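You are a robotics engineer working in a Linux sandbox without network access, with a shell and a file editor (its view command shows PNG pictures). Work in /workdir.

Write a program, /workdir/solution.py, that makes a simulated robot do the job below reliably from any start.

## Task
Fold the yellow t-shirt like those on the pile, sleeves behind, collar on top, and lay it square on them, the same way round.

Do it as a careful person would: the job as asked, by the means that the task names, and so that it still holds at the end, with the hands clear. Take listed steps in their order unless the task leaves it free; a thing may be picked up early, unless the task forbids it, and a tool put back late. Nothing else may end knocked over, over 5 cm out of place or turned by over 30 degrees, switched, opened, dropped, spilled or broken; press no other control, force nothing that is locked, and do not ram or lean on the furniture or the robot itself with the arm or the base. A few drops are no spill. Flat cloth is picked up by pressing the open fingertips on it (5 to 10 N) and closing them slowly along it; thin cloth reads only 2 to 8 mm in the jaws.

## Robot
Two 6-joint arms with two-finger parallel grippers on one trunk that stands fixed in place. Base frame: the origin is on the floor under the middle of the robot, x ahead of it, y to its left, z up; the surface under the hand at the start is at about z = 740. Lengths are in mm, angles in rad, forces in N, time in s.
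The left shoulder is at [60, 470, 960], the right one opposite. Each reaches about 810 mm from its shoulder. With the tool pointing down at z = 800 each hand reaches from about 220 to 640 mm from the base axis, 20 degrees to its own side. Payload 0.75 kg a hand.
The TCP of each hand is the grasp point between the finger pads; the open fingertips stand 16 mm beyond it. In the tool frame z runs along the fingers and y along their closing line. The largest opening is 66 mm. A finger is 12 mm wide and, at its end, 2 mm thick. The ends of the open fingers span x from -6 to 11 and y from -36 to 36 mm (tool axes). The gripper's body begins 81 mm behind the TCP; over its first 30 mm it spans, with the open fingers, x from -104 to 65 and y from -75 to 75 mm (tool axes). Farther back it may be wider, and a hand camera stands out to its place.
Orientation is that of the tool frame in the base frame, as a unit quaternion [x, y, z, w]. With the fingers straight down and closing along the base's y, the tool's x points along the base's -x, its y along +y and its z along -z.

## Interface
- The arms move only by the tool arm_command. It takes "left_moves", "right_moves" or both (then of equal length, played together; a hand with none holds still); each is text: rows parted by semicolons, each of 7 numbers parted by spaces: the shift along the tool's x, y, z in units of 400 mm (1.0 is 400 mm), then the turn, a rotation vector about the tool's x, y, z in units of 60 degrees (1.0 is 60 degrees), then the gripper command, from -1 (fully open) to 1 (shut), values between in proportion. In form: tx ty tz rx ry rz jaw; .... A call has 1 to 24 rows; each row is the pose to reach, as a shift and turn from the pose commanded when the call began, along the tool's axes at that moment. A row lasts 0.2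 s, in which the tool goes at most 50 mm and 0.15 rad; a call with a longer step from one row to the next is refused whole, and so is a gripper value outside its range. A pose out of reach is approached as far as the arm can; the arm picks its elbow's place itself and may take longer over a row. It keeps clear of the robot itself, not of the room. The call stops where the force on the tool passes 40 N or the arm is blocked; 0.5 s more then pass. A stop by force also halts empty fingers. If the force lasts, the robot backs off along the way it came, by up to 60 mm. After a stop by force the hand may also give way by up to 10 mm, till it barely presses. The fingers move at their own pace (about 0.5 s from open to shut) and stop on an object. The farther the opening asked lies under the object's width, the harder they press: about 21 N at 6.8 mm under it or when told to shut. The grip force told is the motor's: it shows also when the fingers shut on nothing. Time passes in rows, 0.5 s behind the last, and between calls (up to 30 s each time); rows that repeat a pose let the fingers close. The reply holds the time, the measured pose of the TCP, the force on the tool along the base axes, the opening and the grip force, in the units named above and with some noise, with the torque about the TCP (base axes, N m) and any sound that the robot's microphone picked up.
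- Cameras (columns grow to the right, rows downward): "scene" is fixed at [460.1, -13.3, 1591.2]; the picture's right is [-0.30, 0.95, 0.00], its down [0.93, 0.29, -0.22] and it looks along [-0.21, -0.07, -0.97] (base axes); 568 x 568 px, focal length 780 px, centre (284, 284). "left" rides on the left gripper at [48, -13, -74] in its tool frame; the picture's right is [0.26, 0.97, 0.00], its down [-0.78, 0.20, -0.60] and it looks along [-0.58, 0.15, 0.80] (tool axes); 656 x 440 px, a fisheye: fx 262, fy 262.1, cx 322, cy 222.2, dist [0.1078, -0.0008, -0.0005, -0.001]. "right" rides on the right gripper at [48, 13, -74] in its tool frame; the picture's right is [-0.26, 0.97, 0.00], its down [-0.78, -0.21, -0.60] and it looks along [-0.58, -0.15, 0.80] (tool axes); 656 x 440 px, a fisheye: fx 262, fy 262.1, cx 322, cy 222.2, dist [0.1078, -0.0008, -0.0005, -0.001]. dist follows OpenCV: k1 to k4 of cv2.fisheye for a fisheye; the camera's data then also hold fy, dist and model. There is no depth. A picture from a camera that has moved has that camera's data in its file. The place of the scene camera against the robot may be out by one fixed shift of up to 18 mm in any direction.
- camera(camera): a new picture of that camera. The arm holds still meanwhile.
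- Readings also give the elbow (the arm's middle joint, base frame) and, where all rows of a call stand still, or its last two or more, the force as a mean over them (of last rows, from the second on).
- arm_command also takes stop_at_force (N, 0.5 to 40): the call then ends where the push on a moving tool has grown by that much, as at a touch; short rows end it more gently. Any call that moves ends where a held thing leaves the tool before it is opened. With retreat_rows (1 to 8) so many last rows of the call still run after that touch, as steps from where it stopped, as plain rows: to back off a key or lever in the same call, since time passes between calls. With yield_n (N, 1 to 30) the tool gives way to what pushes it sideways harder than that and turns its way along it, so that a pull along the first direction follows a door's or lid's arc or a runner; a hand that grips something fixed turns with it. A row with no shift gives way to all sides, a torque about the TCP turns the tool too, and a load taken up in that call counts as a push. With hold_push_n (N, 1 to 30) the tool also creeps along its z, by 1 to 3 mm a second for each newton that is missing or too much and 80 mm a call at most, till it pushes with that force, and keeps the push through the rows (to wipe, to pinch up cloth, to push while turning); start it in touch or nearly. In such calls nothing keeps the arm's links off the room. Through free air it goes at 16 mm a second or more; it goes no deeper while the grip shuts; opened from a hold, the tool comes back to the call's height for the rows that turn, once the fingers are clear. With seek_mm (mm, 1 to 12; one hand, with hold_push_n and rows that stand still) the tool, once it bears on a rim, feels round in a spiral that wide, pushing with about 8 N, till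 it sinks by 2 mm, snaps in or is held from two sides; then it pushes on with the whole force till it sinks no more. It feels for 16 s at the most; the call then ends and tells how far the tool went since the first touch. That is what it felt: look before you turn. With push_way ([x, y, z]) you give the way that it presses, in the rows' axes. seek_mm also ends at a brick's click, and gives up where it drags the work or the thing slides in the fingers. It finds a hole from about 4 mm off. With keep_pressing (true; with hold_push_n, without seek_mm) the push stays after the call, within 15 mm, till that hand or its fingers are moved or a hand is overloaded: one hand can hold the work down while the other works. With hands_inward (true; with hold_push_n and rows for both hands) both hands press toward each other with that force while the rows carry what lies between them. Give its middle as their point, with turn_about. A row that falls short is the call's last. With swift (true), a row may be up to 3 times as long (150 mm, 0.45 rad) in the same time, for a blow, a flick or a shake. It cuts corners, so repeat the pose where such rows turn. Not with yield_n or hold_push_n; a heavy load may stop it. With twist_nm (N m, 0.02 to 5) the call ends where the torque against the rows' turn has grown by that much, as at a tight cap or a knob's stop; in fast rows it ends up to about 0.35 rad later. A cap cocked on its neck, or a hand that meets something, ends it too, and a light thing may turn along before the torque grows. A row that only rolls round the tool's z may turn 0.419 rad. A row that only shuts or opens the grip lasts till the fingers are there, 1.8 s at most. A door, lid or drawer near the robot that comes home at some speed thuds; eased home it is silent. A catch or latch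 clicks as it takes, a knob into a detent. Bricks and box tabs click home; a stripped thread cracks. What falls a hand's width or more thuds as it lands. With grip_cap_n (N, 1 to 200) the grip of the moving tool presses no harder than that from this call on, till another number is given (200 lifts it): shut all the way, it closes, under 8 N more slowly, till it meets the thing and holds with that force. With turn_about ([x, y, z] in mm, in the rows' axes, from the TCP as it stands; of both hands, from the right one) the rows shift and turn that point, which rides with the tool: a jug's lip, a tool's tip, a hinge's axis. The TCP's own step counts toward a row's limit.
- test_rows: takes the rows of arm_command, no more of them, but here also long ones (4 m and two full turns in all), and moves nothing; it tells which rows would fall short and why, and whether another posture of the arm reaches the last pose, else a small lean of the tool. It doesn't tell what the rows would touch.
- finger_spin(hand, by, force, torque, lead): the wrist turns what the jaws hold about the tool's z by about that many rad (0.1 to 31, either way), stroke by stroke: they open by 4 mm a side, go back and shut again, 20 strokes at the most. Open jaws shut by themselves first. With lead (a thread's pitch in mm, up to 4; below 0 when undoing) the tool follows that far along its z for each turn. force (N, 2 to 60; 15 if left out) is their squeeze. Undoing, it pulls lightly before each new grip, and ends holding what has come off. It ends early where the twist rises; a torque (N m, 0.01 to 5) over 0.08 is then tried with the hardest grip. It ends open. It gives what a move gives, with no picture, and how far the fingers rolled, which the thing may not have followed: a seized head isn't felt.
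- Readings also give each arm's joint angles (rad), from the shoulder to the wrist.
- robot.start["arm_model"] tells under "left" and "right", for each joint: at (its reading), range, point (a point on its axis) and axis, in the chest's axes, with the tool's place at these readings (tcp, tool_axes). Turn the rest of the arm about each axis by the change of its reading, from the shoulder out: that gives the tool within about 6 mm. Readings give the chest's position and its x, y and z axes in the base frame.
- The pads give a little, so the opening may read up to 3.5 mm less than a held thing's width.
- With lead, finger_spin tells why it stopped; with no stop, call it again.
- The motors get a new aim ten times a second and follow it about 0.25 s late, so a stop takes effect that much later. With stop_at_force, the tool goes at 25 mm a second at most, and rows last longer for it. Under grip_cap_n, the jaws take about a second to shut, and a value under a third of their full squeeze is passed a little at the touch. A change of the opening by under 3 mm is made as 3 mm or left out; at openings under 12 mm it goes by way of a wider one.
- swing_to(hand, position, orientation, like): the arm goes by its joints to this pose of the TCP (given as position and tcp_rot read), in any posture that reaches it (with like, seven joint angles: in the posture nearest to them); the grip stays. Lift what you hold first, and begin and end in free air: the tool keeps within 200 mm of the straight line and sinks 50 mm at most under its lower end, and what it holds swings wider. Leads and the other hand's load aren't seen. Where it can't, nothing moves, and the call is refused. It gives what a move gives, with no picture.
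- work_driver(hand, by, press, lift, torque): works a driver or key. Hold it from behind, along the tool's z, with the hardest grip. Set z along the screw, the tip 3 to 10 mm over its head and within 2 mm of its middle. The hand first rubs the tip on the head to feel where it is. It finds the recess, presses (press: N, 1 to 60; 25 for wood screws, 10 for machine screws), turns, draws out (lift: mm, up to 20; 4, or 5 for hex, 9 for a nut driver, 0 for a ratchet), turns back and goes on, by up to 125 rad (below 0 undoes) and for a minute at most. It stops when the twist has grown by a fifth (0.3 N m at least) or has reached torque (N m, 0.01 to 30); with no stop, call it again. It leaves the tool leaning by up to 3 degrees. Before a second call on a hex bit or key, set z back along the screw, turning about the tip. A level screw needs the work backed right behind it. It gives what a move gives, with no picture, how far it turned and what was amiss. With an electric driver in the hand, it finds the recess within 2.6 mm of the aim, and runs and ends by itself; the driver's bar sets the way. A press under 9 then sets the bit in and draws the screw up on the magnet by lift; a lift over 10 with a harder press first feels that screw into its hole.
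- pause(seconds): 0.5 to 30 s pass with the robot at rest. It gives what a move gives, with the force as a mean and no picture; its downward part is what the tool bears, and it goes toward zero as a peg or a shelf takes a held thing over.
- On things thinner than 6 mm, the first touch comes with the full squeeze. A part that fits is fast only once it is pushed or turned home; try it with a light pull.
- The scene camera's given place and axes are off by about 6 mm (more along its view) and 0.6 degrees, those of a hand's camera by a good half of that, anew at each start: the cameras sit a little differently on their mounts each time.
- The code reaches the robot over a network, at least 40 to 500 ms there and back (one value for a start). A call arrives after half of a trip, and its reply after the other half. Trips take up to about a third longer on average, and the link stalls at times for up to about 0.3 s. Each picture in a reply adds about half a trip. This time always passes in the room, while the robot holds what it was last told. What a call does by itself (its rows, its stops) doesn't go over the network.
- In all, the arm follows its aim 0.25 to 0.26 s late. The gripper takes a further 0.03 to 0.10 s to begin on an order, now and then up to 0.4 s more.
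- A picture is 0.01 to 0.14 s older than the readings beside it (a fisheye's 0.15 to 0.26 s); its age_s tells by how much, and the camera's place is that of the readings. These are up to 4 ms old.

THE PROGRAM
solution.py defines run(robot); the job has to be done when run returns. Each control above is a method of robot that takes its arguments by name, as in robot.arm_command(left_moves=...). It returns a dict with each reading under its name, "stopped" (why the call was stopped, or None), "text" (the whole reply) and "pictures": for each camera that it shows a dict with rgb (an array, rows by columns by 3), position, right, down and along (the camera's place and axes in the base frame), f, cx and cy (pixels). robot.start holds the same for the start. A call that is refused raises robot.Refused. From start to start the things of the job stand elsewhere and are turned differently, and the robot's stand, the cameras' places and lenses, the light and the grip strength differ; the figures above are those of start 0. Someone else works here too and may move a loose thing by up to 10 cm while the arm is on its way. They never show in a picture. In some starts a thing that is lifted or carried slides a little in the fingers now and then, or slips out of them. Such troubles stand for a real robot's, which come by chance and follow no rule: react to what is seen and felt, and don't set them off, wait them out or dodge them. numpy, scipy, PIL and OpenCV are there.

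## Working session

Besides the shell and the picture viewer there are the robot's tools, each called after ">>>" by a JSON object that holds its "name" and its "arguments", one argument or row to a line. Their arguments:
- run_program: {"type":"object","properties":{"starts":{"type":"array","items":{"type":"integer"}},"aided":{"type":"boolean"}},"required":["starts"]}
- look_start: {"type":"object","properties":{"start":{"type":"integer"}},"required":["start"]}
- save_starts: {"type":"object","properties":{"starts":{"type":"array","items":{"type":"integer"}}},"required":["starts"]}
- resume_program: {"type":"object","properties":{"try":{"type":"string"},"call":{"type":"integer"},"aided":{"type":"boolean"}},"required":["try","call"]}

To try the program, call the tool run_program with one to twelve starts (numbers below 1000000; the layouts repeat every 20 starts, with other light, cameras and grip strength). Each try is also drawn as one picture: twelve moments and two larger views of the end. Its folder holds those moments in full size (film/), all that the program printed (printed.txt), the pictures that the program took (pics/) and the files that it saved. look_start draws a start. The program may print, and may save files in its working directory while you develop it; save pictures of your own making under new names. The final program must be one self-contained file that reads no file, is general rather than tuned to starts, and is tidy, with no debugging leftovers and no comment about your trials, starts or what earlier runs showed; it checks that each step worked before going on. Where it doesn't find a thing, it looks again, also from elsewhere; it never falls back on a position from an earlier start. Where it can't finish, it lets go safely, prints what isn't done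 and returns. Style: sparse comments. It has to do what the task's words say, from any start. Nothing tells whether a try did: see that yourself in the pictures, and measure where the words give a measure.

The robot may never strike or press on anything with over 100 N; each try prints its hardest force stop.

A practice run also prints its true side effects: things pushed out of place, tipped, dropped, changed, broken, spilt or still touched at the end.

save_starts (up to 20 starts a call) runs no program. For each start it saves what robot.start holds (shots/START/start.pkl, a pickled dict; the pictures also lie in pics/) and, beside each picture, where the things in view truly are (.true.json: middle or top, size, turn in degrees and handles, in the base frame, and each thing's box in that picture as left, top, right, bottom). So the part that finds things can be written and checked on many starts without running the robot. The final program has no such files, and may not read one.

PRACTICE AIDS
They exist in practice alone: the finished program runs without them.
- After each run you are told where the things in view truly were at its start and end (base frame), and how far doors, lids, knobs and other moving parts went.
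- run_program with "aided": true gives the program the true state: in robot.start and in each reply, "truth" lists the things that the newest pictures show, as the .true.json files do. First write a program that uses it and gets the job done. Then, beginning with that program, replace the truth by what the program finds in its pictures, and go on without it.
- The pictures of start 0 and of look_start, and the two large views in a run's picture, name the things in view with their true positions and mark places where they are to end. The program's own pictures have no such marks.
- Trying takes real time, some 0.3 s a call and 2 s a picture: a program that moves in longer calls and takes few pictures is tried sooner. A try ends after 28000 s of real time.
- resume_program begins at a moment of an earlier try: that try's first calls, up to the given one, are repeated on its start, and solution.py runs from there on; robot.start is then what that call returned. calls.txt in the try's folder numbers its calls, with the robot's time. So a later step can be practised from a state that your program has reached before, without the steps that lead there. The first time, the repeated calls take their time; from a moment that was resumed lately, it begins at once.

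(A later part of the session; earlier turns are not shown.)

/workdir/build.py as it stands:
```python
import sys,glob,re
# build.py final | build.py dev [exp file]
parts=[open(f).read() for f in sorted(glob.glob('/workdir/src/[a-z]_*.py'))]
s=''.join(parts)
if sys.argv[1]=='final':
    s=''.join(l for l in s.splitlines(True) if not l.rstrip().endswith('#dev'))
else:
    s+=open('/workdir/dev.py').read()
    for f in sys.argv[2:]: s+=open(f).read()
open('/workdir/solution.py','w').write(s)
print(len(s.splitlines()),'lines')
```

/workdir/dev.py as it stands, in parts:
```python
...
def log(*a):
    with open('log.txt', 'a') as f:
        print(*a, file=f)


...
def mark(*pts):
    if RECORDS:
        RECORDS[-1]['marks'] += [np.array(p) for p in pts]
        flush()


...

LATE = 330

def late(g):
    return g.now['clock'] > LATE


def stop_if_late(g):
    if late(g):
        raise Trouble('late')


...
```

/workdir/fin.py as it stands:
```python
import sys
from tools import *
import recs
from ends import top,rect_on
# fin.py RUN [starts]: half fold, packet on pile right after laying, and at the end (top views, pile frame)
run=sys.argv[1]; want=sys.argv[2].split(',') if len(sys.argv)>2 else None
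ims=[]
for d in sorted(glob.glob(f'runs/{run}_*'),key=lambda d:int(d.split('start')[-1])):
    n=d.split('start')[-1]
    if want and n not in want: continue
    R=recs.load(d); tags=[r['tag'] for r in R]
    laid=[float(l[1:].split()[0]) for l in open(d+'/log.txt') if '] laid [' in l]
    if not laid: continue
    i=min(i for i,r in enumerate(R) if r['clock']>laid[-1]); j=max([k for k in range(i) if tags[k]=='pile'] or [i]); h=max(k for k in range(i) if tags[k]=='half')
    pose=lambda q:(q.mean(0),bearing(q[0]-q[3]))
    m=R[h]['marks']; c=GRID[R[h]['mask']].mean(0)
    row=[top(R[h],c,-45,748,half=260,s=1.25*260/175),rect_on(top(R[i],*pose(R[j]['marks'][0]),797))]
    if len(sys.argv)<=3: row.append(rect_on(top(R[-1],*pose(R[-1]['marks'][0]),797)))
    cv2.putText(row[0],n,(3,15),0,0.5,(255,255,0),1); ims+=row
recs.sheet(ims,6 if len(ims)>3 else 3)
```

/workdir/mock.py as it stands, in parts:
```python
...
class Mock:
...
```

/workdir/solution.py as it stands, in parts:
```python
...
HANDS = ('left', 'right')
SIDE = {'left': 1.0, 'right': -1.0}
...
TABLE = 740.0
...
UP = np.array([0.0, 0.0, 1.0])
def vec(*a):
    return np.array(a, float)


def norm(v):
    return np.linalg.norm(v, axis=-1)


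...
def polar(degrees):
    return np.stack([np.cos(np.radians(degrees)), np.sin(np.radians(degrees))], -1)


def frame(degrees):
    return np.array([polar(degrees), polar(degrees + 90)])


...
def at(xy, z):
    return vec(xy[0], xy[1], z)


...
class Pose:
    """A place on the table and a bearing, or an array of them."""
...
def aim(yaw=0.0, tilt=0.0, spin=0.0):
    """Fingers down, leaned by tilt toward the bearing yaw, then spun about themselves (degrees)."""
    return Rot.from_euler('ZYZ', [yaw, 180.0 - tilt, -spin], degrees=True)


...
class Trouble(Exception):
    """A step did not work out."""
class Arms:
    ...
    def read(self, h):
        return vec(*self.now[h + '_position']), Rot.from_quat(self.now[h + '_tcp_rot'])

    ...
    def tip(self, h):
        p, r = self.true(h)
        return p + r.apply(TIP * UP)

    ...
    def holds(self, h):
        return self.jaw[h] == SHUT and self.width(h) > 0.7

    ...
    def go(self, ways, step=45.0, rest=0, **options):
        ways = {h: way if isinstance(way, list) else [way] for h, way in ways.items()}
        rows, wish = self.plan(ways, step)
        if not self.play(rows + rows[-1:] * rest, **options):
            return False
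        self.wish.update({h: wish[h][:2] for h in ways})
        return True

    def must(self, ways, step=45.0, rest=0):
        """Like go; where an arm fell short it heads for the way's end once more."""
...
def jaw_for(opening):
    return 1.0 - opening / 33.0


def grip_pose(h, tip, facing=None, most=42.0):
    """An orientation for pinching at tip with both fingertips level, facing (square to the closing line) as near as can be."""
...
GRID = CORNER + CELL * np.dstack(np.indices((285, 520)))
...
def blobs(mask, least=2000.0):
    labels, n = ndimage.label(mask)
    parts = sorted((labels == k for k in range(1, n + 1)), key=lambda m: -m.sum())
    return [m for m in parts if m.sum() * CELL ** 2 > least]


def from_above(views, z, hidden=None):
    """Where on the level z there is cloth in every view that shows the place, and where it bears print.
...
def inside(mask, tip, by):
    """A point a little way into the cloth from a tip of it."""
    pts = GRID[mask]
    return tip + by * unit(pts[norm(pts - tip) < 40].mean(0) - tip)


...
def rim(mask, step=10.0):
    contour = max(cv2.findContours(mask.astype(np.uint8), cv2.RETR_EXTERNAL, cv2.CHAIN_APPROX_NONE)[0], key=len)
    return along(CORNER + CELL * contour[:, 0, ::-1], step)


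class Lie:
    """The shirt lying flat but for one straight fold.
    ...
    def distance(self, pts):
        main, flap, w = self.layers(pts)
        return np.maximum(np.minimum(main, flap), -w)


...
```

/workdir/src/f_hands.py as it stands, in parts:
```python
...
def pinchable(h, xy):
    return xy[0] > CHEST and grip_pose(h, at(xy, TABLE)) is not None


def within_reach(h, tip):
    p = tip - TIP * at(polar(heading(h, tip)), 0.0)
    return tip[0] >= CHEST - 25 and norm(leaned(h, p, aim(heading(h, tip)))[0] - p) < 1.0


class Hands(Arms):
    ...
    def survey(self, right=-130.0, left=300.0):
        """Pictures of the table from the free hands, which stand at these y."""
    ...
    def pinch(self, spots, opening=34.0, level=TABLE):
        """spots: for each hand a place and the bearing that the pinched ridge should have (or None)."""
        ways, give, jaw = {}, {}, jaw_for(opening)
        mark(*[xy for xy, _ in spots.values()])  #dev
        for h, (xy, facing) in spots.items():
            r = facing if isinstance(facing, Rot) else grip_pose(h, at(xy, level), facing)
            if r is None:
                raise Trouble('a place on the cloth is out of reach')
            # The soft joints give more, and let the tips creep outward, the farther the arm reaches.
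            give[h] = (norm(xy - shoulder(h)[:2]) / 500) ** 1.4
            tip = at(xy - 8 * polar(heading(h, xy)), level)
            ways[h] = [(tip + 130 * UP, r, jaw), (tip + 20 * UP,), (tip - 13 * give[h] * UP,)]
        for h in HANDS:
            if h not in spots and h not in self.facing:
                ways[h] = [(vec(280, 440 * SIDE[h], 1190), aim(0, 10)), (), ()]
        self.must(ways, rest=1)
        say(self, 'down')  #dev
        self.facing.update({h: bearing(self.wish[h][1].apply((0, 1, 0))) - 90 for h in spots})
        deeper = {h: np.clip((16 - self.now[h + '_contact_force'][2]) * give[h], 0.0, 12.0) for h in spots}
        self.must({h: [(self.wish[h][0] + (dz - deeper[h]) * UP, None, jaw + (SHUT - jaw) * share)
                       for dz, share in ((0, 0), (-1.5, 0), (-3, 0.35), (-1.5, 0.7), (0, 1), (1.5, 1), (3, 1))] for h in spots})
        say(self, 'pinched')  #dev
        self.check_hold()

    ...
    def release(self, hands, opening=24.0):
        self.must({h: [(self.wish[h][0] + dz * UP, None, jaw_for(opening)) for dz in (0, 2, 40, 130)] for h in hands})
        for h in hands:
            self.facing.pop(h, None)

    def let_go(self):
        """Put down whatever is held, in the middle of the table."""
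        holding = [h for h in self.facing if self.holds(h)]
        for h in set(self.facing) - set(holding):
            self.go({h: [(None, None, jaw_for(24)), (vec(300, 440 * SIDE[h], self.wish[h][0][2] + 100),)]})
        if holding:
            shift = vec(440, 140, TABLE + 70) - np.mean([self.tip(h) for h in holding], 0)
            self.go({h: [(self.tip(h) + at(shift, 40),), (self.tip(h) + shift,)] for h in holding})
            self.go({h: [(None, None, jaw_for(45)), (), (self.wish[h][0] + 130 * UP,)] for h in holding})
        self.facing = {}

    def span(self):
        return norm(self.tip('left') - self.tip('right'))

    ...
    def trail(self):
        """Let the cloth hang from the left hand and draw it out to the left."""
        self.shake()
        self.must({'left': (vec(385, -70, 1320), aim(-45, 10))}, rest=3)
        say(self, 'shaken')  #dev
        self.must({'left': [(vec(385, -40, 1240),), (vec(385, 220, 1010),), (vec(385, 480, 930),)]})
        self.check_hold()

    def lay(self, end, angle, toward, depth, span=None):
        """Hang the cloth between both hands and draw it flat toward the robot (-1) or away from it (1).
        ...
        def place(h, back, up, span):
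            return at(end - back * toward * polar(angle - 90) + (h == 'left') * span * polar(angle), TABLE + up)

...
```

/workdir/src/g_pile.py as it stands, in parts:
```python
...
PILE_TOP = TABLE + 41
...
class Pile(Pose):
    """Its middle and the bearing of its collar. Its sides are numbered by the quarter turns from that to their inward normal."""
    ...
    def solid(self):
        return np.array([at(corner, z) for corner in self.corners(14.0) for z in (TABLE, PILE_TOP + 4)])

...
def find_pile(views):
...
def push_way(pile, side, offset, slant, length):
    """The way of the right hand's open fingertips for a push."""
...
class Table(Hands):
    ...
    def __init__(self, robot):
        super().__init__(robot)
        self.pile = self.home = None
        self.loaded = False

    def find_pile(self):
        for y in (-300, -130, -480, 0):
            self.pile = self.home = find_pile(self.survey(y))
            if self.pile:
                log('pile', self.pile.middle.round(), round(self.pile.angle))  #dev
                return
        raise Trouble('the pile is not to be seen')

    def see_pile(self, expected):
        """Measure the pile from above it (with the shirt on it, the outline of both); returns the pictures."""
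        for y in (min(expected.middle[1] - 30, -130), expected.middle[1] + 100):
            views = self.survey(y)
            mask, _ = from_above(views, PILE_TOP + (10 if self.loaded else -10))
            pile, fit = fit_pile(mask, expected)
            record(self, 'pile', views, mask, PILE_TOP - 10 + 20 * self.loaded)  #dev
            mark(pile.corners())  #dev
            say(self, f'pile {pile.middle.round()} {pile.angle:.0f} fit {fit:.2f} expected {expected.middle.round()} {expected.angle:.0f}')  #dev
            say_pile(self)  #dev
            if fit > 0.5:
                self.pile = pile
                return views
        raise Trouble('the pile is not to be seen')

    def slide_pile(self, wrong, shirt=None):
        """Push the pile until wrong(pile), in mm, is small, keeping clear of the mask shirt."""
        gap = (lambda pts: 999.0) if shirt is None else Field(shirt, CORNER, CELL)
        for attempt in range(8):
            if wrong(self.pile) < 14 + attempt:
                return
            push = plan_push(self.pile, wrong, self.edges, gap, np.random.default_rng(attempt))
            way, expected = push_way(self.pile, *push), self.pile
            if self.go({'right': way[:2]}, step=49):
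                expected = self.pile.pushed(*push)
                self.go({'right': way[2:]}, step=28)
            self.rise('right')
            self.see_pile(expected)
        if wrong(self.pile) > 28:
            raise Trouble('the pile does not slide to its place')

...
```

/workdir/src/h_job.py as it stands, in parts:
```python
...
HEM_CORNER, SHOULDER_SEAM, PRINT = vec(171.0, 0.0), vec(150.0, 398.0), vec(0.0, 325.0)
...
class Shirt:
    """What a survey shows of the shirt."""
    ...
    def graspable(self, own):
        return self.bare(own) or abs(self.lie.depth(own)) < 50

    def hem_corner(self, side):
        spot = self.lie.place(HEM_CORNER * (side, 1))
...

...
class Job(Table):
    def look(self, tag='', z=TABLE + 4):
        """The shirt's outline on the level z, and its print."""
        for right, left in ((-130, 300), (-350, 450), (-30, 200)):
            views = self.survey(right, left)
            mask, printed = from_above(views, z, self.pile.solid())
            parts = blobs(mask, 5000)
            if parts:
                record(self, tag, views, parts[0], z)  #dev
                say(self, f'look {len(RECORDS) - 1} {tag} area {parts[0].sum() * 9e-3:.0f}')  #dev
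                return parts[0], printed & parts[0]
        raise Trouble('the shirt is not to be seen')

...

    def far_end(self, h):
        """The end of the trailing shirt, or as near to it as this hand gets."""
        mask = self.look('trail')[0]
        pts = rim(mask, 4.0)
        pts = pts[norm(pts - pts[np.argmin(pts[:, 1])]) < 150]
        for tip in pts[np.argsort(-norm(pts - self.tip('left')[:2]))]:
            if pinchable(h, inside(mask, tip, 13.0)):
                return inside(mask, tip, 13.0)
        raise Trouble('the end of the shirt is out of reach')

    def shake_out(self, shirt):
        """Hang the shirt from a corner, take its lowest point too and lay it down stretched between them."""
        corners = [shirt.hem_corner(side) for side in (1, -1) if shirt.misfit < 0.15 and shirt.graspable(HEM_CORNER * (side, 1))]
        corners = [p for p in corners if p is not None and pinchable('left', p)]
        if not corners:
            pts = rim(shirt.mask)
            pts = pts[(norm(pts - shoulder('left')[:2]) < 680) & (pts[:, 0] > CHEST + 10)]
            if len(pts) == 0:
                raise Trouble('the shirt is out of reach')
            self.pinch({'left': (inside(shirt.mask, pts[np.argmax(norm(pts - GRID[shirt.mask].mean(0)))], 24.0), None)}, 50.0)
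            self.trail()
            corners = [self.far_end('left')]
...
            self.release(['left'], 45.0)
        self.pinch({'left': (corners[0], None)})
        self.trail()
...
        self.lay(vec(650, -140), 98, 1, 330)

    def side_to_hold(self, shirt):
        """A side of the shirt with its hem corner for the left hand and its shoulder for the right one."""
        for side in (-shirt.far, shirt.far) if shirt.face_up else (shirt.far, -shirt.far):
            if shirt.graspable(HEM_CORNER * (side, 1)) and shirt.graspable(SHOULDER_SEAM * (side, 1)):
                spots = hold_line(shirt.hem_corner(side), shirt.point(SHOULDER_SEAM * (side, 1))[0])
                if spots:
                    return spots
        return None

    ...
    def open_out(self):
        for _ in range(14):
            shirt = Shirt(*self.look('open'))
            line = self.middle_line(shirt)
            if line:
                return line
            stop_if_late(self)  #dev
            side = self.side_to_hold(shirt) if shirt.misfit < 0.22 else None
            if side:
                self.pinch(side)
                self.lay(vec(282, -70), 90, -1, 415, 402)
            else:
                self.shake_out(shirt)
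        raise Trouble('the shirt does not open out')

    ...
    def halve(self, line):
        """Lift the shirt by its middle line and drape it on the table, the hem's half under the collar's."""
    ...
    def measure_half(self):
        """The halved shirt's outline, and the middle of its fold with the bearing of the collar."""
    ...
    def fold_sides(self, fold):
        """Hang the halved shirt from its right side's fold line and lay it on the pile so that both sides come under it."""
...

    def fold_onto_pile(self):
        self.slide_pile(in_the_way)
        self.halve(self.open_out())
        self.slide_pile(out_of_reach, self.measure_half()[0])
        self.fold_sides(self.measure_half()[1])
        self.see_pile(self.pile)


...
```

```bash
cd /workdir && python - <<'E'
p='src/f_hands.py'; s=open(p).read()
a=s.index("    def let_go(self):"); b=s.index("    def span(self)")
s=s[:a]+'''    def let_go(self):
        """Put down whatever is held, in the middle of the table."""
        keeper = next((h for h in self.facing if self.holds(h)), None)
        for h in set(self.facing) - {keeper}:
            x, y, z = self.wish[h][0]
            self.go({h: [(None, None, jaw_for(24)), (), (vec(x, y, z + 90),), (vec(300, 440 * SIDE[h], max(z + 90, 1100)), aim(0, 10))]})
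        if keeper:
            high, low = vec(400, 80, 1290), vec(400, 80 + 60 * SIDE[keeper], TABLE + 90)
            self.go({keeper: [(at(self.wish[keeper][0], 1100), aim(-45 * SIDE[keeper], 10)), (high,), (low,)]})
            self.go({keeper: [(None, None, jaw_for(45)), (), (self.wish[keeper][0] + 130 * UP,)]})
        self.facing = {}

'''+s[b:]
s=s.replace('''def within_reach(h, tip):''','''def outermost(h, mask, tips, origin, by):
    """A point this far inside the cloth from the tip farthest from origin that the hand can pinch, or None."""
    spots = (inside(mask, tip, by) for tip in tips[np.argsort(-norm(tips - origin))])
    return next((spot for spot in spots if pinchable(h, spot)), None)


def within_reach(h, tip):''')
s=s.replace('''            r = facing if isinstance(facing, Rot) else grip_pose(h, at(xy, level), facing)
            if r is None:
''','''            r = facing if xy is None or isinstance(facing, Rot) else grip_pose(h, at(xy, level), facing)
            if r is None:
''')
s=s.replace("mark(*[xy for xy, _ in spots.values()])","mark(*[xy for xy, _ in spots.values() if xy is not None])")
open(p,'w').write(s)

p='src/g_pile.py'; s=open(p).read()
s=s.replace('''        self.loaded = False

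''','''        self.pushed = self.loaded = False

''',1)
s=s.replace('''    def see_pile(self, expected):''','''    def note_pile(self, pile):
        """Until the robot has pushed it, the pile belongs wherever it is found."""
        self.pile = pile
        if not self.pushed:
            self.home = pile

    def follow_pile(self, views):
        pile = find_pile(views)
        if pile and 30 < norm(pile.middle - self.pile.middle) < 160:
            log('PILE MOVED', pile.middle.round(), round(pile.angle))  #dev
            self.note_pile(pile)

    def see_pile(self, expected):''')
s=s.replace('''            self.pile = self.home = find_pile(self.survey(y))
''','''            self.note_pile(find_pile(self.survey(y)))
''')
s=s.replace('''            if fit > 0.5:
                self.pile = pile
                return views
''','''            pile = pile if fit > 0.5 else find_pile(views)
            if pile:
                self.note_pile(pile)
                return views
''')
s=s.replace('''            way, expected = push_way(self.pile, *push), self.pile
''','''            way, expected, self.pushed = push_way(self.pile, *push), self.pile, True
''')
open(p,'w').write(s)

p='src/h_job.py'; s=open(p).read()
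s=s.replace('''            views = self.survey(right, left)
''','''            views = self.survey(right, left)
            self.follow_pile(views)
''')
a=s.index("    def far_end(self, h):"); b=s.index("    def side_to_hold")
s=s[:a]+'''    def far_end(self, h):
        """The end of the trailing shirt, or as near to it as this hand gets."""
        mask = self.look('trail')[0]
        tips = rim(mask, 4.0)
        return outermost(h, mask, tips[norm(tips - tips[np.argmin(tips[:, 1])]) < 150], self.tip('left')[:2], 13.0)

    def take_anywhere(self, mask):
        """Pinch the rim of a heap with the left hand, or else with the right one; returns the hand."""
        for h in HANDS:
            spot = outermost(h, mask, rim(mask), GRID[mask].mean(0), 24.0)
            if spot is not None:
                self.pinch({h: (spot, None)}, 50.0)
                return h
        raise Trouble('the shirt is out of reach')

    def shake_out(self, shirt):
        """Hang the shirt from a corner, take its lowest point too and lay it down stretched between them."""
        corners = [shirt.hem_corner(side) for side in (1, -1) if shirt.misfit < 0.15 and shirt.graspable(HEM_CORNER * (side, 1))]
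        corner = next((p for p in corners if p is not None and pinchable('left', p)), None)
        if corner is None:
            if self.take_anywhere(shirt.mask) == 'right':
                return self.let_go()
            self.trail()
            corner = self.far_end('left')
            self.must({'left': (vec(385, 500, TABLE + 70),)})
            self.release(['left'], 45.0)
        self.pinch({'left': (corner, None)})
        self.trail()
        self.pinch({'right': (self.far_end('right'), None)})
        self.lay(vec(650, -140), 98, 1, 330)

'''+s[b:]
s=s.replace('''            shirt = Shirt(*self.look('open'))
''','''            self.slide_pile(in_the_way)
            shirt = Shirt(*self.look('open'))
''')
a=s.index("    def fold_onto_pile(self):")
s=s[:a]+'''    def take_off(self):
        """Lift a badly laid shirt off the pile and put it down beside it."""
        beside = blobs(from_above(self.survey(), TABLE + 4, self.pile.solid())[0], 9000)
        if beside:
            self.take_anywhere(beside[0])
        else:
            self.pinch({'left': (self.pile.place(-60, 40), None)}, 50.0, PILE_TOP + 8)
        self.let_go()
        self.loaded = False
        self.see_pile(self.pile)

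    def fold_onto_pile(self):
        stop_if_late(self, 150)  #dev
        if self.loaded:
            self.take_off()
        self.halve(self.open_out())
        mask, _ = self.measure_half()
        self.see_pile(self.pile)
        self.slide_pile(out_of_reach, mask)
        self.fold_sides(self.measure_half()[1])
        self.see_pile(self.pile)

    def manage(self, step, tries):
        """Run a step; after trouble, let go and begin it again. Returns whether it worked."""
        for _ in range(tries):
            try:
                step()
                return True
            except (Trouble, self.robot.Refused) as trouble:
                print('Trouble:', trouble)
                log('TROUBLE', trouble)  #dev
                self.let_go()
                if str(trouble) == 'late':  #dev
                    break  #dev
        return False


def run(robot):
    job = Job(robot)
    if not (job.manage(job.calibrate, 2) and job.manage(job.find_pile, 2)):
        print('Not done: the pile was not found, so the shirt is not folded.')
        return
    if not job.manage(job.fold_onto_pile, 8):
        print('Not done: the shirt does not lie neatly folded on the pile.')
    if not job.manage(job.return_pile, 3):
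        print('Not done: the pile is not back in its place.')
'''
open(p,'w').write(s)
p='dev.py'; s=open(p).read()
s=s.replace("LATE = 330","LATE = 380").replace("def stop_if_late(g):\n    if late(g):","def stop_if_late(g, more=0):\n    if g.now['clock'] > LATE + more:")
open(p,'w').write(s)
E
cat > dry4.py <<'E'
import mock,os,sys,numpy as np
os.makedirs('/tmp/mock',exist_ok=True); os.chdir('/tmp/mock'); os.system('rm -f log.txt rec*')
ns={}; exec(compile(open('/workdir/solution.py').read(),'solution.py','exec'),ns); globals().update({k:v for k,v in ns.items() if k[0]!='_'})
ns['record']=lambda *a,**k:None; ns['truth_of']=lambda *a:[]
ns['Arms'].view=lambda s,h:None
def rect(c,a,l,w): return (np.abs((GRID-c)@frame(a).T)<(l/2,w/2)).all(-1)
flat=Lie(90,133,-86,283,95); F=Pose(vec(288,160)+120*polar(45),-45)
half=rect(F.place(118,0),-45,236,340)|rect(F.place(110,0),-45,130,500)
no=np.zeros(GRID.shape[:2],bool); tr=rect(vec(400,300),90,520,110)
seq=[(norm(GRID-(500,-260))<70,no),(norm(GRID-(450,50))<90,no),(tr,no),(tr,no),(Lie(321,59,98,607,130).distance(GRID)<0,no),(flat.distance(GRID)<0,norm(GRID-flat.place(PRINT))<40),(half,norm(GRID-F.place(75,0))<40)]
def look(s,tag='',z=0):
    s.survey(); log('look',tag); return seq.pop(0) if len(seq)>1 else seq[0]
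J=ns['Job']; J.look=look
def see(s,e):
    s.survey(); s.note_pile(e); log('  pile',e.middle.round(),round(e.angle))
J.see_pile=see
def cal(s): s.edges=vec(200,850,450,-700)
J.calibrate=cal
J.find_pile=lambda s:s.note_pile(Pile(vec(420,-480),10))
if hasattr(J,'check_packet'): J.check_packet=lambda s,*a:None
od=ns['Arms'].order
def order(s,h,tip,r):
    p,q=od(s,h,tip,r); d=norm(p+q.apply(16*UP)-tip)
    if d>18: log('   SHORT',h,tip.round(),round(d))
    return p,q
ns['Arms'].order=order
if __name__=='__main__':
    m=mock.Mock(13); ns['run'](m); print(m.t,m.n)
E
python build.py dev && python dry4.py && cut -c1-130 /tmp/mock/log.txt | head -60
```

```text
1238 lines
215.59999999999994 79
look open
   lie [ 270.   -1.   38.  599. -396.] misfit 5.210 up False collar -142
[7.2 2s] down | l [ 280  440 1190] d[0 0 0] F[0 0 0] w4.0 | r [ 448 -274  729] d[0 0 0] F[-1  0  0] w49.99995
[9.2 2s] pinched | l [ 280  440 1190] d[0 0 0] F[0 0 0] w4.0 | r [ 448 -274  720] d[0 0 0] F[-1  0  0] w4.0
look open
   lie [ 90.   1. -98. 326.  58.] misfit 2.594 up False collar -98
[27.0 2s] down | l [382  39 725] d[0 0 0] F[0 0 0] w49.99995 | r [ 280 -440 1190] d[0 0 0] F[-1  0  0] w4.0
[29.0 2s] pinched | l [382  39 716] d[0 0 0] F[0 0 0] w4.0 | r [ 280 -440 1190] d[0 0 0] F[-1  0  0] w4.0
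[33.2 2s] hangs | l [ 400    0 1339] d[0 0 0] F[0 0 0] w4.0 | r [ 280 -440 1190] d[0 0 0] F[-1  0  0] w4.0
[37.8 2s] shaken | l [ 385  -70 1318] d[0 0 0] F[0 0 0] w4.0 | r [ 280 -440 1190] d[0 0 0] F[-1  0  0] w4.0
look trail
[53.4 2s] down | l [438  57 724] d[0 0 0] F[0 0 0] w33.9999 | r [ 280 -440 1190] d[0 0 0] F[-1  0  0] w4.0
[55.4 2s] pinched | l [438  57 715] d[0 0 0] F[0 0 0] w4.0 | r [ 280 -440 1190] d[0 0 0] F[-1  0  0] w4.0
[59.6 2s] hangs | l [ 400    0 1339] d[0 0 0] F[0 0 0] w4.0 | r [ 280 -440 1190] d[0 0 0] F[-1  0  0] w4.0
[64.2 2s] shaken | l [ 385  -70 1318] d[0 0 0] F[0 0 0] w4.0 | r [ 280 -440 1190] d[0 0 0] F[-1  0  0] w4.0
look trail
[76.8 2s] down | l [385 480 930] d[0 0 0] F[0 0 0] w4.0 | r [439  45 721] d[0 0 0] F[-1  0  0] w33.9999
[78.8 2s] pinched | l [385 480 930] d[0 0 0] F[0 0 0] w4.0 | r [439  45 712] d[0 0 0] F[-1  0  0] w4.0
   span 520 lag 0 4.0 4.0
   span 550 lag 0 4.0 4.0
   span 580 lag 0 4.0 4.0
[88.6 3s] laid 580 room [345.0, 380.0] | l [572 416 748] d[0 0 0] F[0 0 0] w4.0 | r [ 649 -140  748] d[0 0 0] F[-1  0  0] w4.0
look open
   lie [321.  57.  98. 606. 130.] misfit 0.009 up False collar -124
[98.6 3s] down | l [548 386 727] d[0 0 0] F[0 0 0] w33.9999 | r [320  94 722] d[0 0 0] F[-1  0  0] w33.9999
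[100.6 3s] pinched | l [548 386 718] d[0 0 0] F[0 0 0] w4.0 | r [320  94 713] d[0 0 0] F[-1  0  0] w4.0
[111.6 3s] laid 402 room [465.0, 415.0] | l [282 314 748] d[0 0 0] F[0 0 0] w4.0 | r [282 -70 748] d[0 0 0] F[-1  0  0] w4.0
look open
   lie [ 90. 130. -86. 284.  95.] misfit 0.011 up True collar -86
[122.0 4s] down | l [557 113 722] d[0 0 0] F[0 0 0] w33.9999 | r [304  83 723] d[0 0 0] F[-1  0  0] w33.9999
[124.0 4s] pinched | l [557 113 713] d[0 0 0] F[0 0 0] w4.0 | r [304  83 714] d[0 0 0] F[-1  0  0] w4.0
[132.2 4s] halved | l [468 340 750] d[0 0 0] F[0 0 0] w4.0 | r [288 159 750] d[0 0 0] F[-1  0  0] w4.0
look half
    fold [372. 245.] -45 print 76 length 236 [[-171, 171], [-249, 250], [-249, 250], [-249, 250], [-249, 250], [-171, 171], [-171,
  pile [ 420. -480.] 10
   plan [[1.0, -0.78, 0.34, 297.31]] 33
  pile [ 435. -182.] -53
look half
    fold [372. 245.] -45 print 76 length 236 [[-171, 171], [-249, 250], [-249, 250], [-249, 250], [-249, 250], [-171, 171], [-171,
[164.8 6s] down | l [316 169 730] d[0 0 0] F[0 0 0] w49.99995 | r [426  40 722] d[0 0 0] F[-1  0  0] w49.99995
[166.8 6s] pinched | l [316 169 722] d[0 0 0] F[0 0 0] w4.0 | r [426  40 713] d[0 0 0] F[-1  0  0] w4.0
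[173.8 6s] hang [[312.0, -132.0, 1146.0], [419.0, -276.0, 1146.0]] | l [ 312 -132 1146] d[0 0 0] F[0 0 0] w4.0 | r [ 419 -276 1146
[176.4 6s] turn [[481.0, -7.0, 936.0], [588.0, -151.0, 936.0]] | l [481  -7 936] d[0 0 0] F[0 0 0] w4.0 | r [ 587 -152  936] d[0 0
[179.4 6s] laid [[299.0, -143.0, 805.0], [405.0, -287.0, 805.0]] | l [ 299 -143  805] d[0 0 0] F[0 0 0] w4.0 | r [ 405 -287  805] 
  pile [ 435. -182.] -53
   plan [[0.0, 15.28, -0.27, 77.43], [3.0, -49.38, 0.1, 237.9]] 40
  pile [ 469. -254.] -45
   plan [[3.0, -48.8, 0.09, 238.91]] 22
  pile [ 420. -480.] 10
```

>>> {"name": "run_program", "arguments": {
  "starts": [0,1,2,3,5,6,9,11,14,15,16,19],
  "aided": true
}}

```text
start 0: the program ran to its end; ended at 425 s after 228 calls; force stops 2, the hardest at 66 N; side effects: none; picture: runs/046_start0/film.png
truly, at the start (base frame, mm): yellow t-shirt middle [479.0, -2.0, 775.0], its own corners (two of the hem, then the upper outer ends) [[399.0, -7.0, 742.0], [472.0, 20.0, 741.0], [508.0, -98.0, 741.0], [410.0, 63.0, 743.0]], the middle of its top edge [578.0, -42.0, 742.0], 17% lying open
truly, at the end (base frame, mm): yellow t-shirt middle [584.0, 72.0, 755.0], its own corners (two of the hem, then the upper outer ends) [[588.0, 236.0, 766.0], [631.0, 225.0, 742.0], [474.0, 19.0, 744.0], [529.0, -46.0, 768.0]], the middle of its top edge [624.0, -114.0, 758.0], 29% lying open
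Trouble: stopped in row 16 (right hand): the force on the tool passed its limit at 40 N (the readings are from after the stop); the commanded pose is now the measured one
Trouble: late
Not done: the shirt does not lie neatly folded on the pile.

start 1: the program ran to its end; ended at 384 s after 197 calls; force stops 0; side effects: none; picture: runs/046_start1/film.png
truly, at the start (base frame, mm): yellow t-shirt middle [465.0, -5.0, 775.0], its own corners (two of the hem, then the upper outer ends) [[389.0, -34.0, 742.0], [452.0, 14.0, 741.0], [520.0, -89.0, 741.0], [380.0, 37.0, 743.0]], the middle of its top edge [571.0, -15.0, 742.0], 17% lying open; folded yellow t-shirt middle [398.0, -517.0, 771.0], turned -108.0 degrees; folded yellow t-shirt middle [407.0, -516.0, 750.0], turned -111.0 degrees
truly, at the end (base frame, mm): yellow t-shirt middle [367.0, -507.0, 789.0], its own corners (two of the hem, then the upper outer ends) [[457.0, -537.0, 783.0], [462.0, -502.0, 789.0], [357.0, -615.0, 743.0], [360.0, -525.0, 782.0]], the middle of its top edge [481.0, -576.0, 786.0], 32% lying open

start 2: the program ran to its end; ended at 402 s after 178 calls; force stops 1, the hardest at 40 N; side effects: none; picture: runs/046_start2/film.png
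truly, at the start (base frame, mm): yellow t-shirt middle [393.0, -13.0, 775.0], its own corners (two of the hem, then the upper outer ends) [[313.0, -20.0, 742.0], [385.0, 9.0, 741.0], [424.0, -108.0, 741.0], [323.0, 51.0, 743.0]], the middle of its top edge [492.0, -51.0, 742.0], 17% lying open; folded yellow t-shirt middle [425.0, -337.0, 771.0], turned -100.0 degrees; folded yellow t-shirt middle [435.0, -341.0, 750.0], turned -103.0 degrees
truly, at the end (base frame, mm): yellow t-shirt middle [526.0, 144.0, 746.0], its own corners (two of the hem, then the upper outer ends) [[444.0, 93.0, 742.0], [662.0, -72.0, 742.0], [384.0, -45.0, 749.0], [580.0, 407.0, 747.0]], the middle of its top edge [375.0, 225.0, 742.0], 61% lying open
Trouble: stopped in row 16 (right hand): the force on the tool passed its limit at 40 N (the readings are from after the stop); the commanded pose is now the measured one
Trouble: late
Not done: the shirt does not lie neatly folded on the pile.

start 3: the program ran to its end; ended at 326 s after 180 calls; force stops 0; side effects: none; picture: runs/046_start3/film.png
truly, at the start (base frame, mm): yellow t-shirt middle [466.0, 107.0, 775.0], its own corners (two of the hem, then the upper outer ends) [[388.0, 126.0, 742.0], [466.0, 130.0, 741.0], [464.0, 6.0, 741.0], [421.0, 189.0, 743.0]], the middle of its top edge [548.0, 38.0, 742.0], 17% lying open; folded yellow t-shirt middle [399.0, -302.0, 771.0], turned -104.0 degrees; folded yellow t-shirt middle [409.0, -304.0, 750.0], turned -107.0 degrees
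truly, at the end (base frame, mm): yellow t-shirt middle [370.0, -301.0, 799.0], its own corners (two of the hem, then the upper outer ends) [[439.0, -365.0, 783.0], [436.0, -353.0, 788.0], [348.0, -326.0, 819.0], [409.0, -334.0, 782.0]], the middle of its top edge [472.0, -363.0, 786.0], 26% lying open

start 5: the program ran to its end; ended at 380 s after 205 calls; force stops 0; side effects: none; picture: runs/046_start5/film.png
truly, at the start (base frame, mm): yellow t-shirt middle [447.0, 14.0, 775.0], its own corners (two of the hem, then the upper outer ends) [[366.0, 9.0, 742.0], [439.0, 36.0, 741.0], [474.0, -82.0, 741.0], [378.0, 80.0, 743.0]], the middle of its top edge [545.0, -27.0, 742.0], 17% lying open; folded yellow t-shirt middle [479.0, -408.0, 771.0], turned -99.0 degrees; folded yellow t-shirt middle [489.0, -412.0, 750.0], turned -102.0 degrees
truly, at the end (base frame, mm): yellow t-shirt middle [447.0, -410.0, 791.0], its own corners (two of the hem, then the upper outer ends) [[567.0, -377.0, 783.0], [541.0, -456.0, 787.0], [405.0, -548.0, 750.0], [437.0, -424.0, 786.0]], the middle of its top edge [563.0, -435.0, 790.0], 30% lying open

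start 6: the program ran to its end; ended at 398 s after 185 calls; force stops 0; side effects: none; picture: runs/046_start6/film.png
truly, at the start (base frame, mm): yellow t-shirt middle [463.0, 68.0, 775.0], its own corners (two of the hem, then the upper outer ends) [[389.0, 100.0, 742.0], [466.0, 90.0, 741.0], [444.0, -31.0, 741.0], [431.0, 157.0, 743.0]], the middle of its top edge [532.0, -14.0, 742.0], 17% lying open; folded yellow t-shirt middle [417.0, -376.0, 771.0], turned -101.0 degrees; folded yellow t-shirt middle [427.0, -379.0, 750.0], turned -104.0 degrees
truly, at the end (base frame, mm): yellow t-shirt middle [400.0, 139.0, 772.0], its own corners (two of the hem, then the upper outer ends) [[433.0, 120.0, 741.0], [383.0, 171.0, 741.0], [399.0, 117.0, 741.0], [418.0, 81.0, 758.0]], the middle of its top edge [381.0, 114.0, 771.0], 18% lying open
Trouble: a place on the cloth is out of reach
Trouble: the fingers hold nothing
Trouble: late
Not done: the shirt does not lie neatly folded on the pile.

start 9: the program ran to its end; ended at 411 s after 240 calls; force stops 0; side effects: sports pile was pushed out of place; picture: runs/046_start9/film.png
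truly, at the start (base frame, mm): yellow t-shirt middle [482.0, 53.0, 775.0], its own corners (two of the hem, then the upper outer ends) [[402.0, 61.0, 742.0], [479.0, 76.0, 741.0], [494.0, -46.0, 741.0], [425.0, 129.0, 743.0]], the middle of its top edge [572.0, -4.0, 742.0], 17% lying open
truly, at the end (base frame, mm): yellow t-shirt middle [412.0, 139.0, 774.0], its own corners (two of the hem, then the upper outer ends) [[373.0, 73.0, 742.0], [323.0, 55.0, 744.0], [434.0, 129.0, 799.0], [447.0, 129.0, 745.0]], the middle of its top edge [458.0, 74.0, 763.0], 16% lying open; folded yellow t-shirt middle [415.0, -204.0, 771.0], turned -139.0 degrees; folded yellow t-shirt middle [410.0, -210.0, 750.0], turned -140.0 degrees
Trouble: the fingers hold nothing
Trouble: an arm did not get to its place
Trouble: an arm did not get to its place
Trouble: an arm did not get to its place
Trouble: an arm did not get to its place
Trouble: an arm did not get to its place
Trouble: an arm did not get to its place
Trouble: an arm did not get to its place
Not done: the shirt does not lie neatly folded on the pile.
Trouble: an arm did not get to its place
Trouble: an arm did not get to its place
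Trouble: an arm did not get to its place
Not done: the pile is not back in its place.

start 11: the program ran to its end; ended at 504 s after 258 calls; force stops 0; side effects: none; picture: runs/046_start11/film.png
truly, at the start (base frame, mm): yellow t-shirt middle [450.0, 88.0, 775.0], its own corners (two of the hem, then the upper outer ends) [[371.0, 105.0, 742.0], [449.0, 111.0, 741.0], [451.0, -12.0, 741.0], [402.0, 169.0, 743.0]], the middle of its top edge [533.0, 22.0, 742.0], 17% lying open; folded yellow t-shirt middle [415.0, -292.0, 771.0], turned -92.0 degrees; folded yellow t-shirt middle [424.0, -291.0, 750.0], turned -95.0 degrees
truly, at the end (base frame, mm): yellow t-shirt middle [414.0, -288.0, 797.0], its own corners (two of the hem, then the upper outer ends) [[518.0, -311.0, 786.0], [477.0, -371.0, 793.0], [471.0, -281.0, 792.0], [381.0, -308.0, 788.0]], the middle of its top edge [533.0, -292.0, 787.0], 26% lying open
Trouble: a place on the cloth is out of reach

start 14: the program ran to its end; ended at 315 s after 180 calls; force stops 0; side effects: none; picture: runs/046_start14/film.png
truly, at the start (base frame, mm): yellow t-shirt middle [416.0, -13.0, 775.0], its own corners (two of the hem, then the upper outer ends) [[336.0, -5.0, 742.0], [413.0, 10.0, 741.0], [429.0, -112.0, 741.0], [359.0, 62.0, 743.0]], the middle of its top edge [507.0, -69.0, 742.0], 17% lying open; folded yellow t-shirt middle [460.0, -315.0, 771.0], turned -87.0 degrees; folded yellow t-shirt middle [471.0, -308.0, 750.0], turned -89.0 degrees
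truly, at the end (base frame, mm): yellow t-shirt middle [449.0, -332.0, 796.0], its own corners (two of the hem, then the upper outer ends) [[556.0, -307.0, 783.0], [513.0, -393.0, 783.0], [456.0, -350.0, 816.0], [460.0, -361.0, 782.0]], the middle of its top edge [567.0, -343.0, 796.0], 27% lying open

start 15: the program ran to its end; ended at 460 s after 201 calls; force stops 0; side effects: none; picture: runs/046_start15/film.png
truly, at the start (base frame, mm): yellow t-shirt middle [414.0, -48.0, 775.0], its own corners (two of the hem, then the upper outer ends) [[333.0, -49.0, 742.0], [408.0, -26.0, 741.0], [436.0, -146.0, 741.0], [349.0, 21.0, 743.0]], the middle of its top edge [510.0, -95.0, 742.0], 17% lying open
truly, at the end (base frame, mm): yellow t-shirt middle [415.0, -456.0, 794.0], its own corners (two of the hem, then the upper outer ends) [[517.0, -384.0, 784.0], [485.0, -476.0, 790.0], [383.0, -435.0, 793.0], [474.0, -463.0, 783.0]], the middle of its top edge [534.0, -420.0, 783.0], 27% lying open

start 16: the program ran to its end; ended at 276 s after 169 calls; force stops 0; side effects: none; picture: runs/046_start16/film.png
truly, at the start (base frame, mm): yellow t-shirt middle [450.0, 26.0, 775.0], its own corners (two of the hem, then the upper outer ends) [[370.0, 26.0, 742.0], [445.0, 48.0, 741.0], [471.0, -72.0, 741.0], [387.0, 96.0, 743.0]], the middle of its top edge [545.0, -23.0, 742.0], 18% lying open
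truly, at the end (base frame, mm): yellow t-shirt middle [459.0, -415.0, 796.0], its own corners (two of the hem, then the upper outer ends) [[559.0, -456.0, 783.0], [573.0, -401.0, 789.0], [488.0, -379.0, 799.0], [458.0, -476.0, 782.0]], the middle of its top edge [580.0, -441.0, 798.0], 24% lying open

start 19: the program ran to its end; ended at 407 s after 210 calls; force stops 1, the hardest at 40 N; side effects: none; picture: runs/046_start19/film.png
truly, at the start (base frame, mm): yellow t-shirt middle [456.0, 15.0, 775.0], its own corners (two of the hem, then the upper outer ends) [[377.0, 1.0, 742.0], [447.0, 36.0, 741.0], [494.0, -78.0, 741.0], [381.0, 73.0, 743.0]], the middle of its top edge [558.0, -16.0, 742.0], 17% lying open
truly, at the end (base frame, mm): yellow t-shirt middle [411.0, 136.0, 784.0], its own corners (two of the hem, then the upper outer ends) [[408.0, 115.0, 769.0], [430.0, 141.0, 742.0], [376.0, 91.0, 741.0], [400.0, 122.0, 855.0]], the middle of its top edge [441.0, 58.0, 780.0], 14% lying open
Trouble: stopped in row 15 (right hand): the force on the tool passed its limit at 40 N (the readings are from after the stop); the commanded pose is now the measured one
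Trouble: late
Not done: the shirt does not lie neatly folded on the pile.
```

```bash
cd /workdir && python fin.py 046; for s in $(ls -d runs/046_start*); do echo "== $s"; grep -E "look|TROUBLE|MOVED" $s/log.txt | cut -c1-60 | awk '/look/{printf "%s %s|", $1, $5} /TROUBLE|MOVED/{printf "%s ", $0} END{print ""}' | tr -d '[' | cut -c1-500; done
```

```text
== runs/046_start0
33.5 open|59.5 trail|86.5 trail|112.5 open|138.5 trail|165.4 trail|TROUBLE stopped in row 16 (right hand): the force on the too 184.0 open|209.4 trail|241.4 trail|265.4 open|291.3 trail|318.8 trail|344.6 open|370.4 trail|397.8 trail|424.8 open|TROUBLE late 
== runs/046_start1
43.5 open|73.8 trail|104.0 trail|131.3 open|165.0 open|193.8 open|218.3 half|265.0 half|
== runs/046_start11
58.0 open|87.4 trail|117.5 trail|TROUBLE a place on the cloth is out of reach 133.9 open|161.3 trail|190.8 trail|217.8 open|244.4 trail|273.1 open|300.5 trail|327.7 open|356.4 open|380.3 half|422.3 half|
== runs/046_start14
37.5 open|66.7 trail|95.5 trail|121.5 open|152.6 open|180.0 open|203.0 half|242.9 half|
== runs/046_start15
59.2 open|94.2 trail|128.1 trail|160.8 open|192.3 trail|225.2 open|257.7 open|291.3 open|320.0 half|359.3 half|
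== runs/046_start16
36.4 open|65.1 trail|92.5 trail|118.6 open|144.8 open|167.0 half|217.9 half|
== runs/046_start19
35.5 open|63.0 trail|91.1 trail|115.6 open|142.2 open|168.0 trail|196.3 trail|223.0 open|249.3 trail|277.9 trail|303.2 open|334.3 open|359.6 trail|388.2 trail|TROUBLE stopped in row 15 (right hand): the force on the too 407.0 open|TROUBLE late 
== runs/046_start2
55.4 open|88.5 trail|121.4 trail|154.0 open|185.2 trail|217.7 trail|251.8 open|282.1 trail|TROUBLE stopped in row 16 (right hand): the force on the too 305.6 open|336.3 trail|368.5 trail|399.8 open|TROUBLE late 
== runs/046_start3
55.0 open|84.3 trail|112.8 trail|139.4 open|167.6 open|195.5 open|218.9 half|259.7 half|
== runs/046_start5
39.0 open|67.1 trail|96.2 trail|123.9 open|151.7 open|181.2 open|209.7 open|237.1 open|262.1 half|315.5 half|
== runs/046_start6
46.1 open|78.9 trail|109.4 trail|TROUBLE a place on the cloth is out of reach 126.5 open|154.6 trail|184.9 trail|212.8 open|241.3 trail|271.0 trail|298.6 open|328.6 open|357.8 open|TROUBLE the fingers hold nothing 396.7 open|TROUBLE late 
== runs/046_start9
36.0 open|63.7 trail|90.9 trail|116.1 open|141.8 trail|169.5 trail|195.5 open|220.7 trail|246.6 open|273.1 open|295.5 half|347.0 half|TROUBLE the fingers hold nothing TROUBLE an arm did not get to its place TROUBLE an arm did not get to its place TROUBLE an arm did not get to its place TROUBLE an arm did not get to its place TROUBLE an arm did not get to its place TROUBLE an arm did not get to its place TROUBLE an arm did not get to its place TROUBLE an arm did not get to its place TROUBLE an ar
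```

View /workdir/v/m.png

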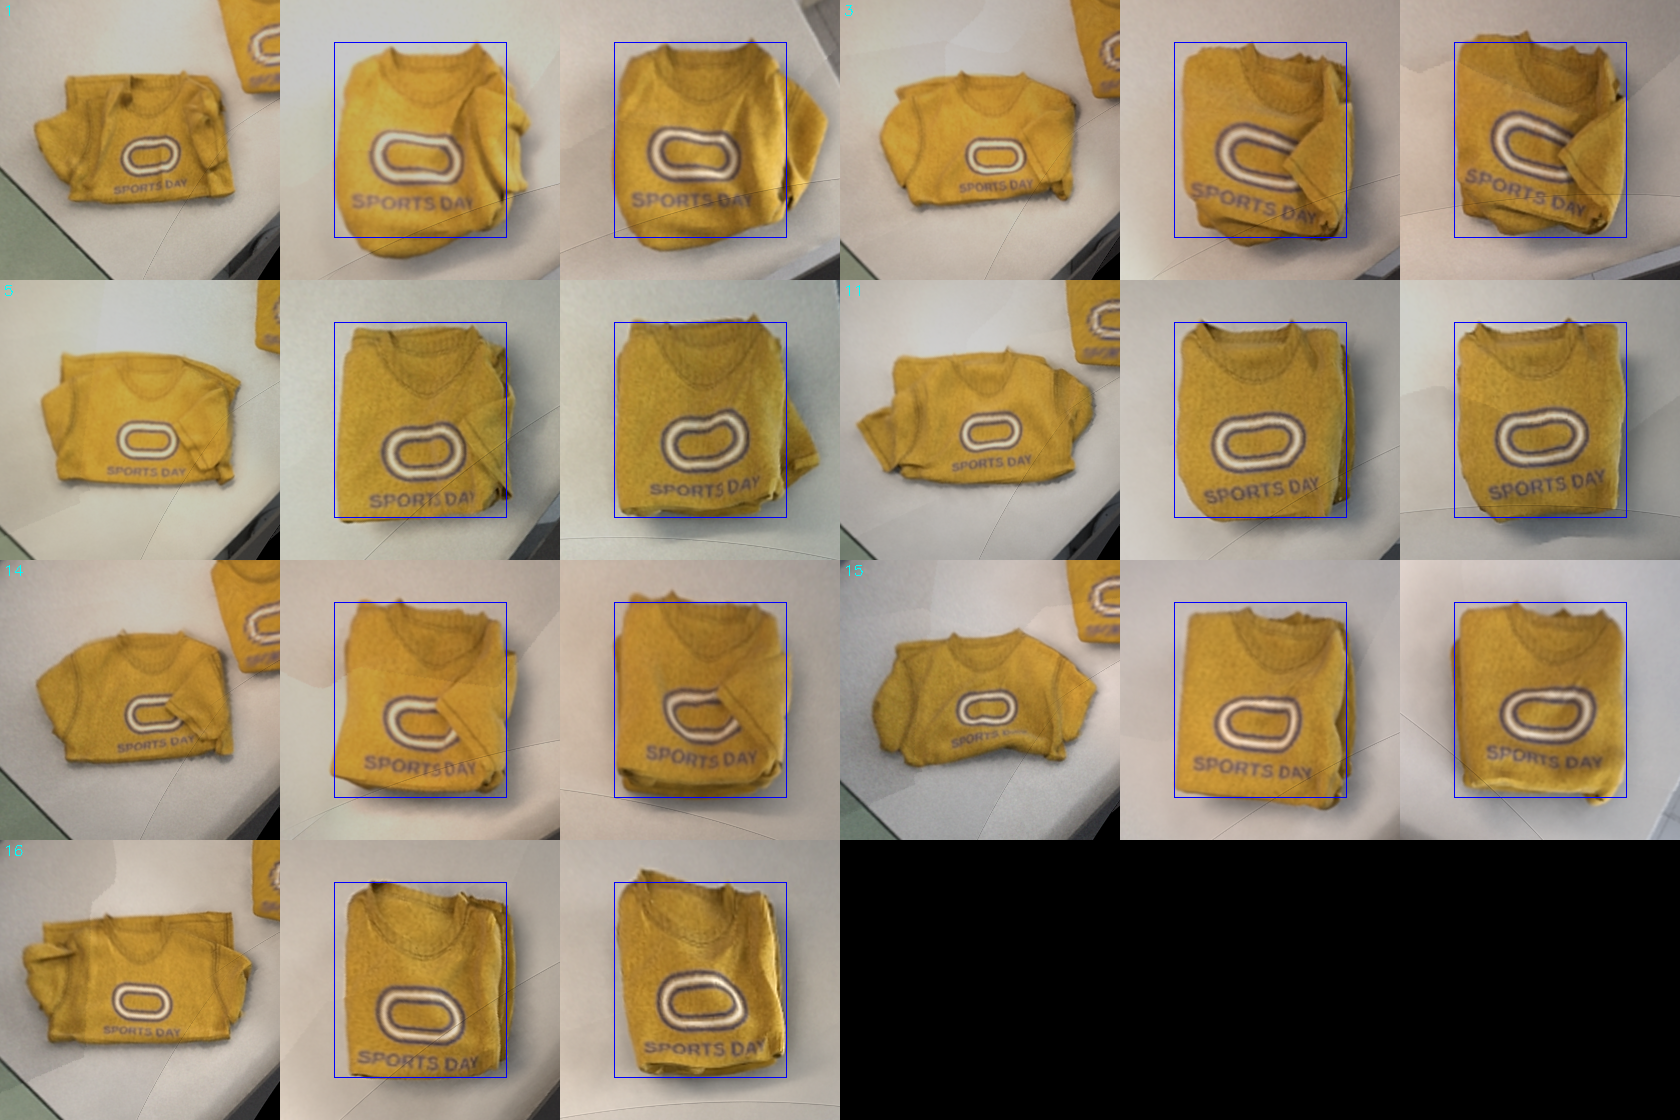

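```bash
cd /workdir && python recs.py 046 0,2,6,19 open,trail 8 0.72 && cp v/m.png v/m1.png && python recs.py 046 1,3,5,9,11,14,15,16 open 7 0.85
```

```text
56
37
```

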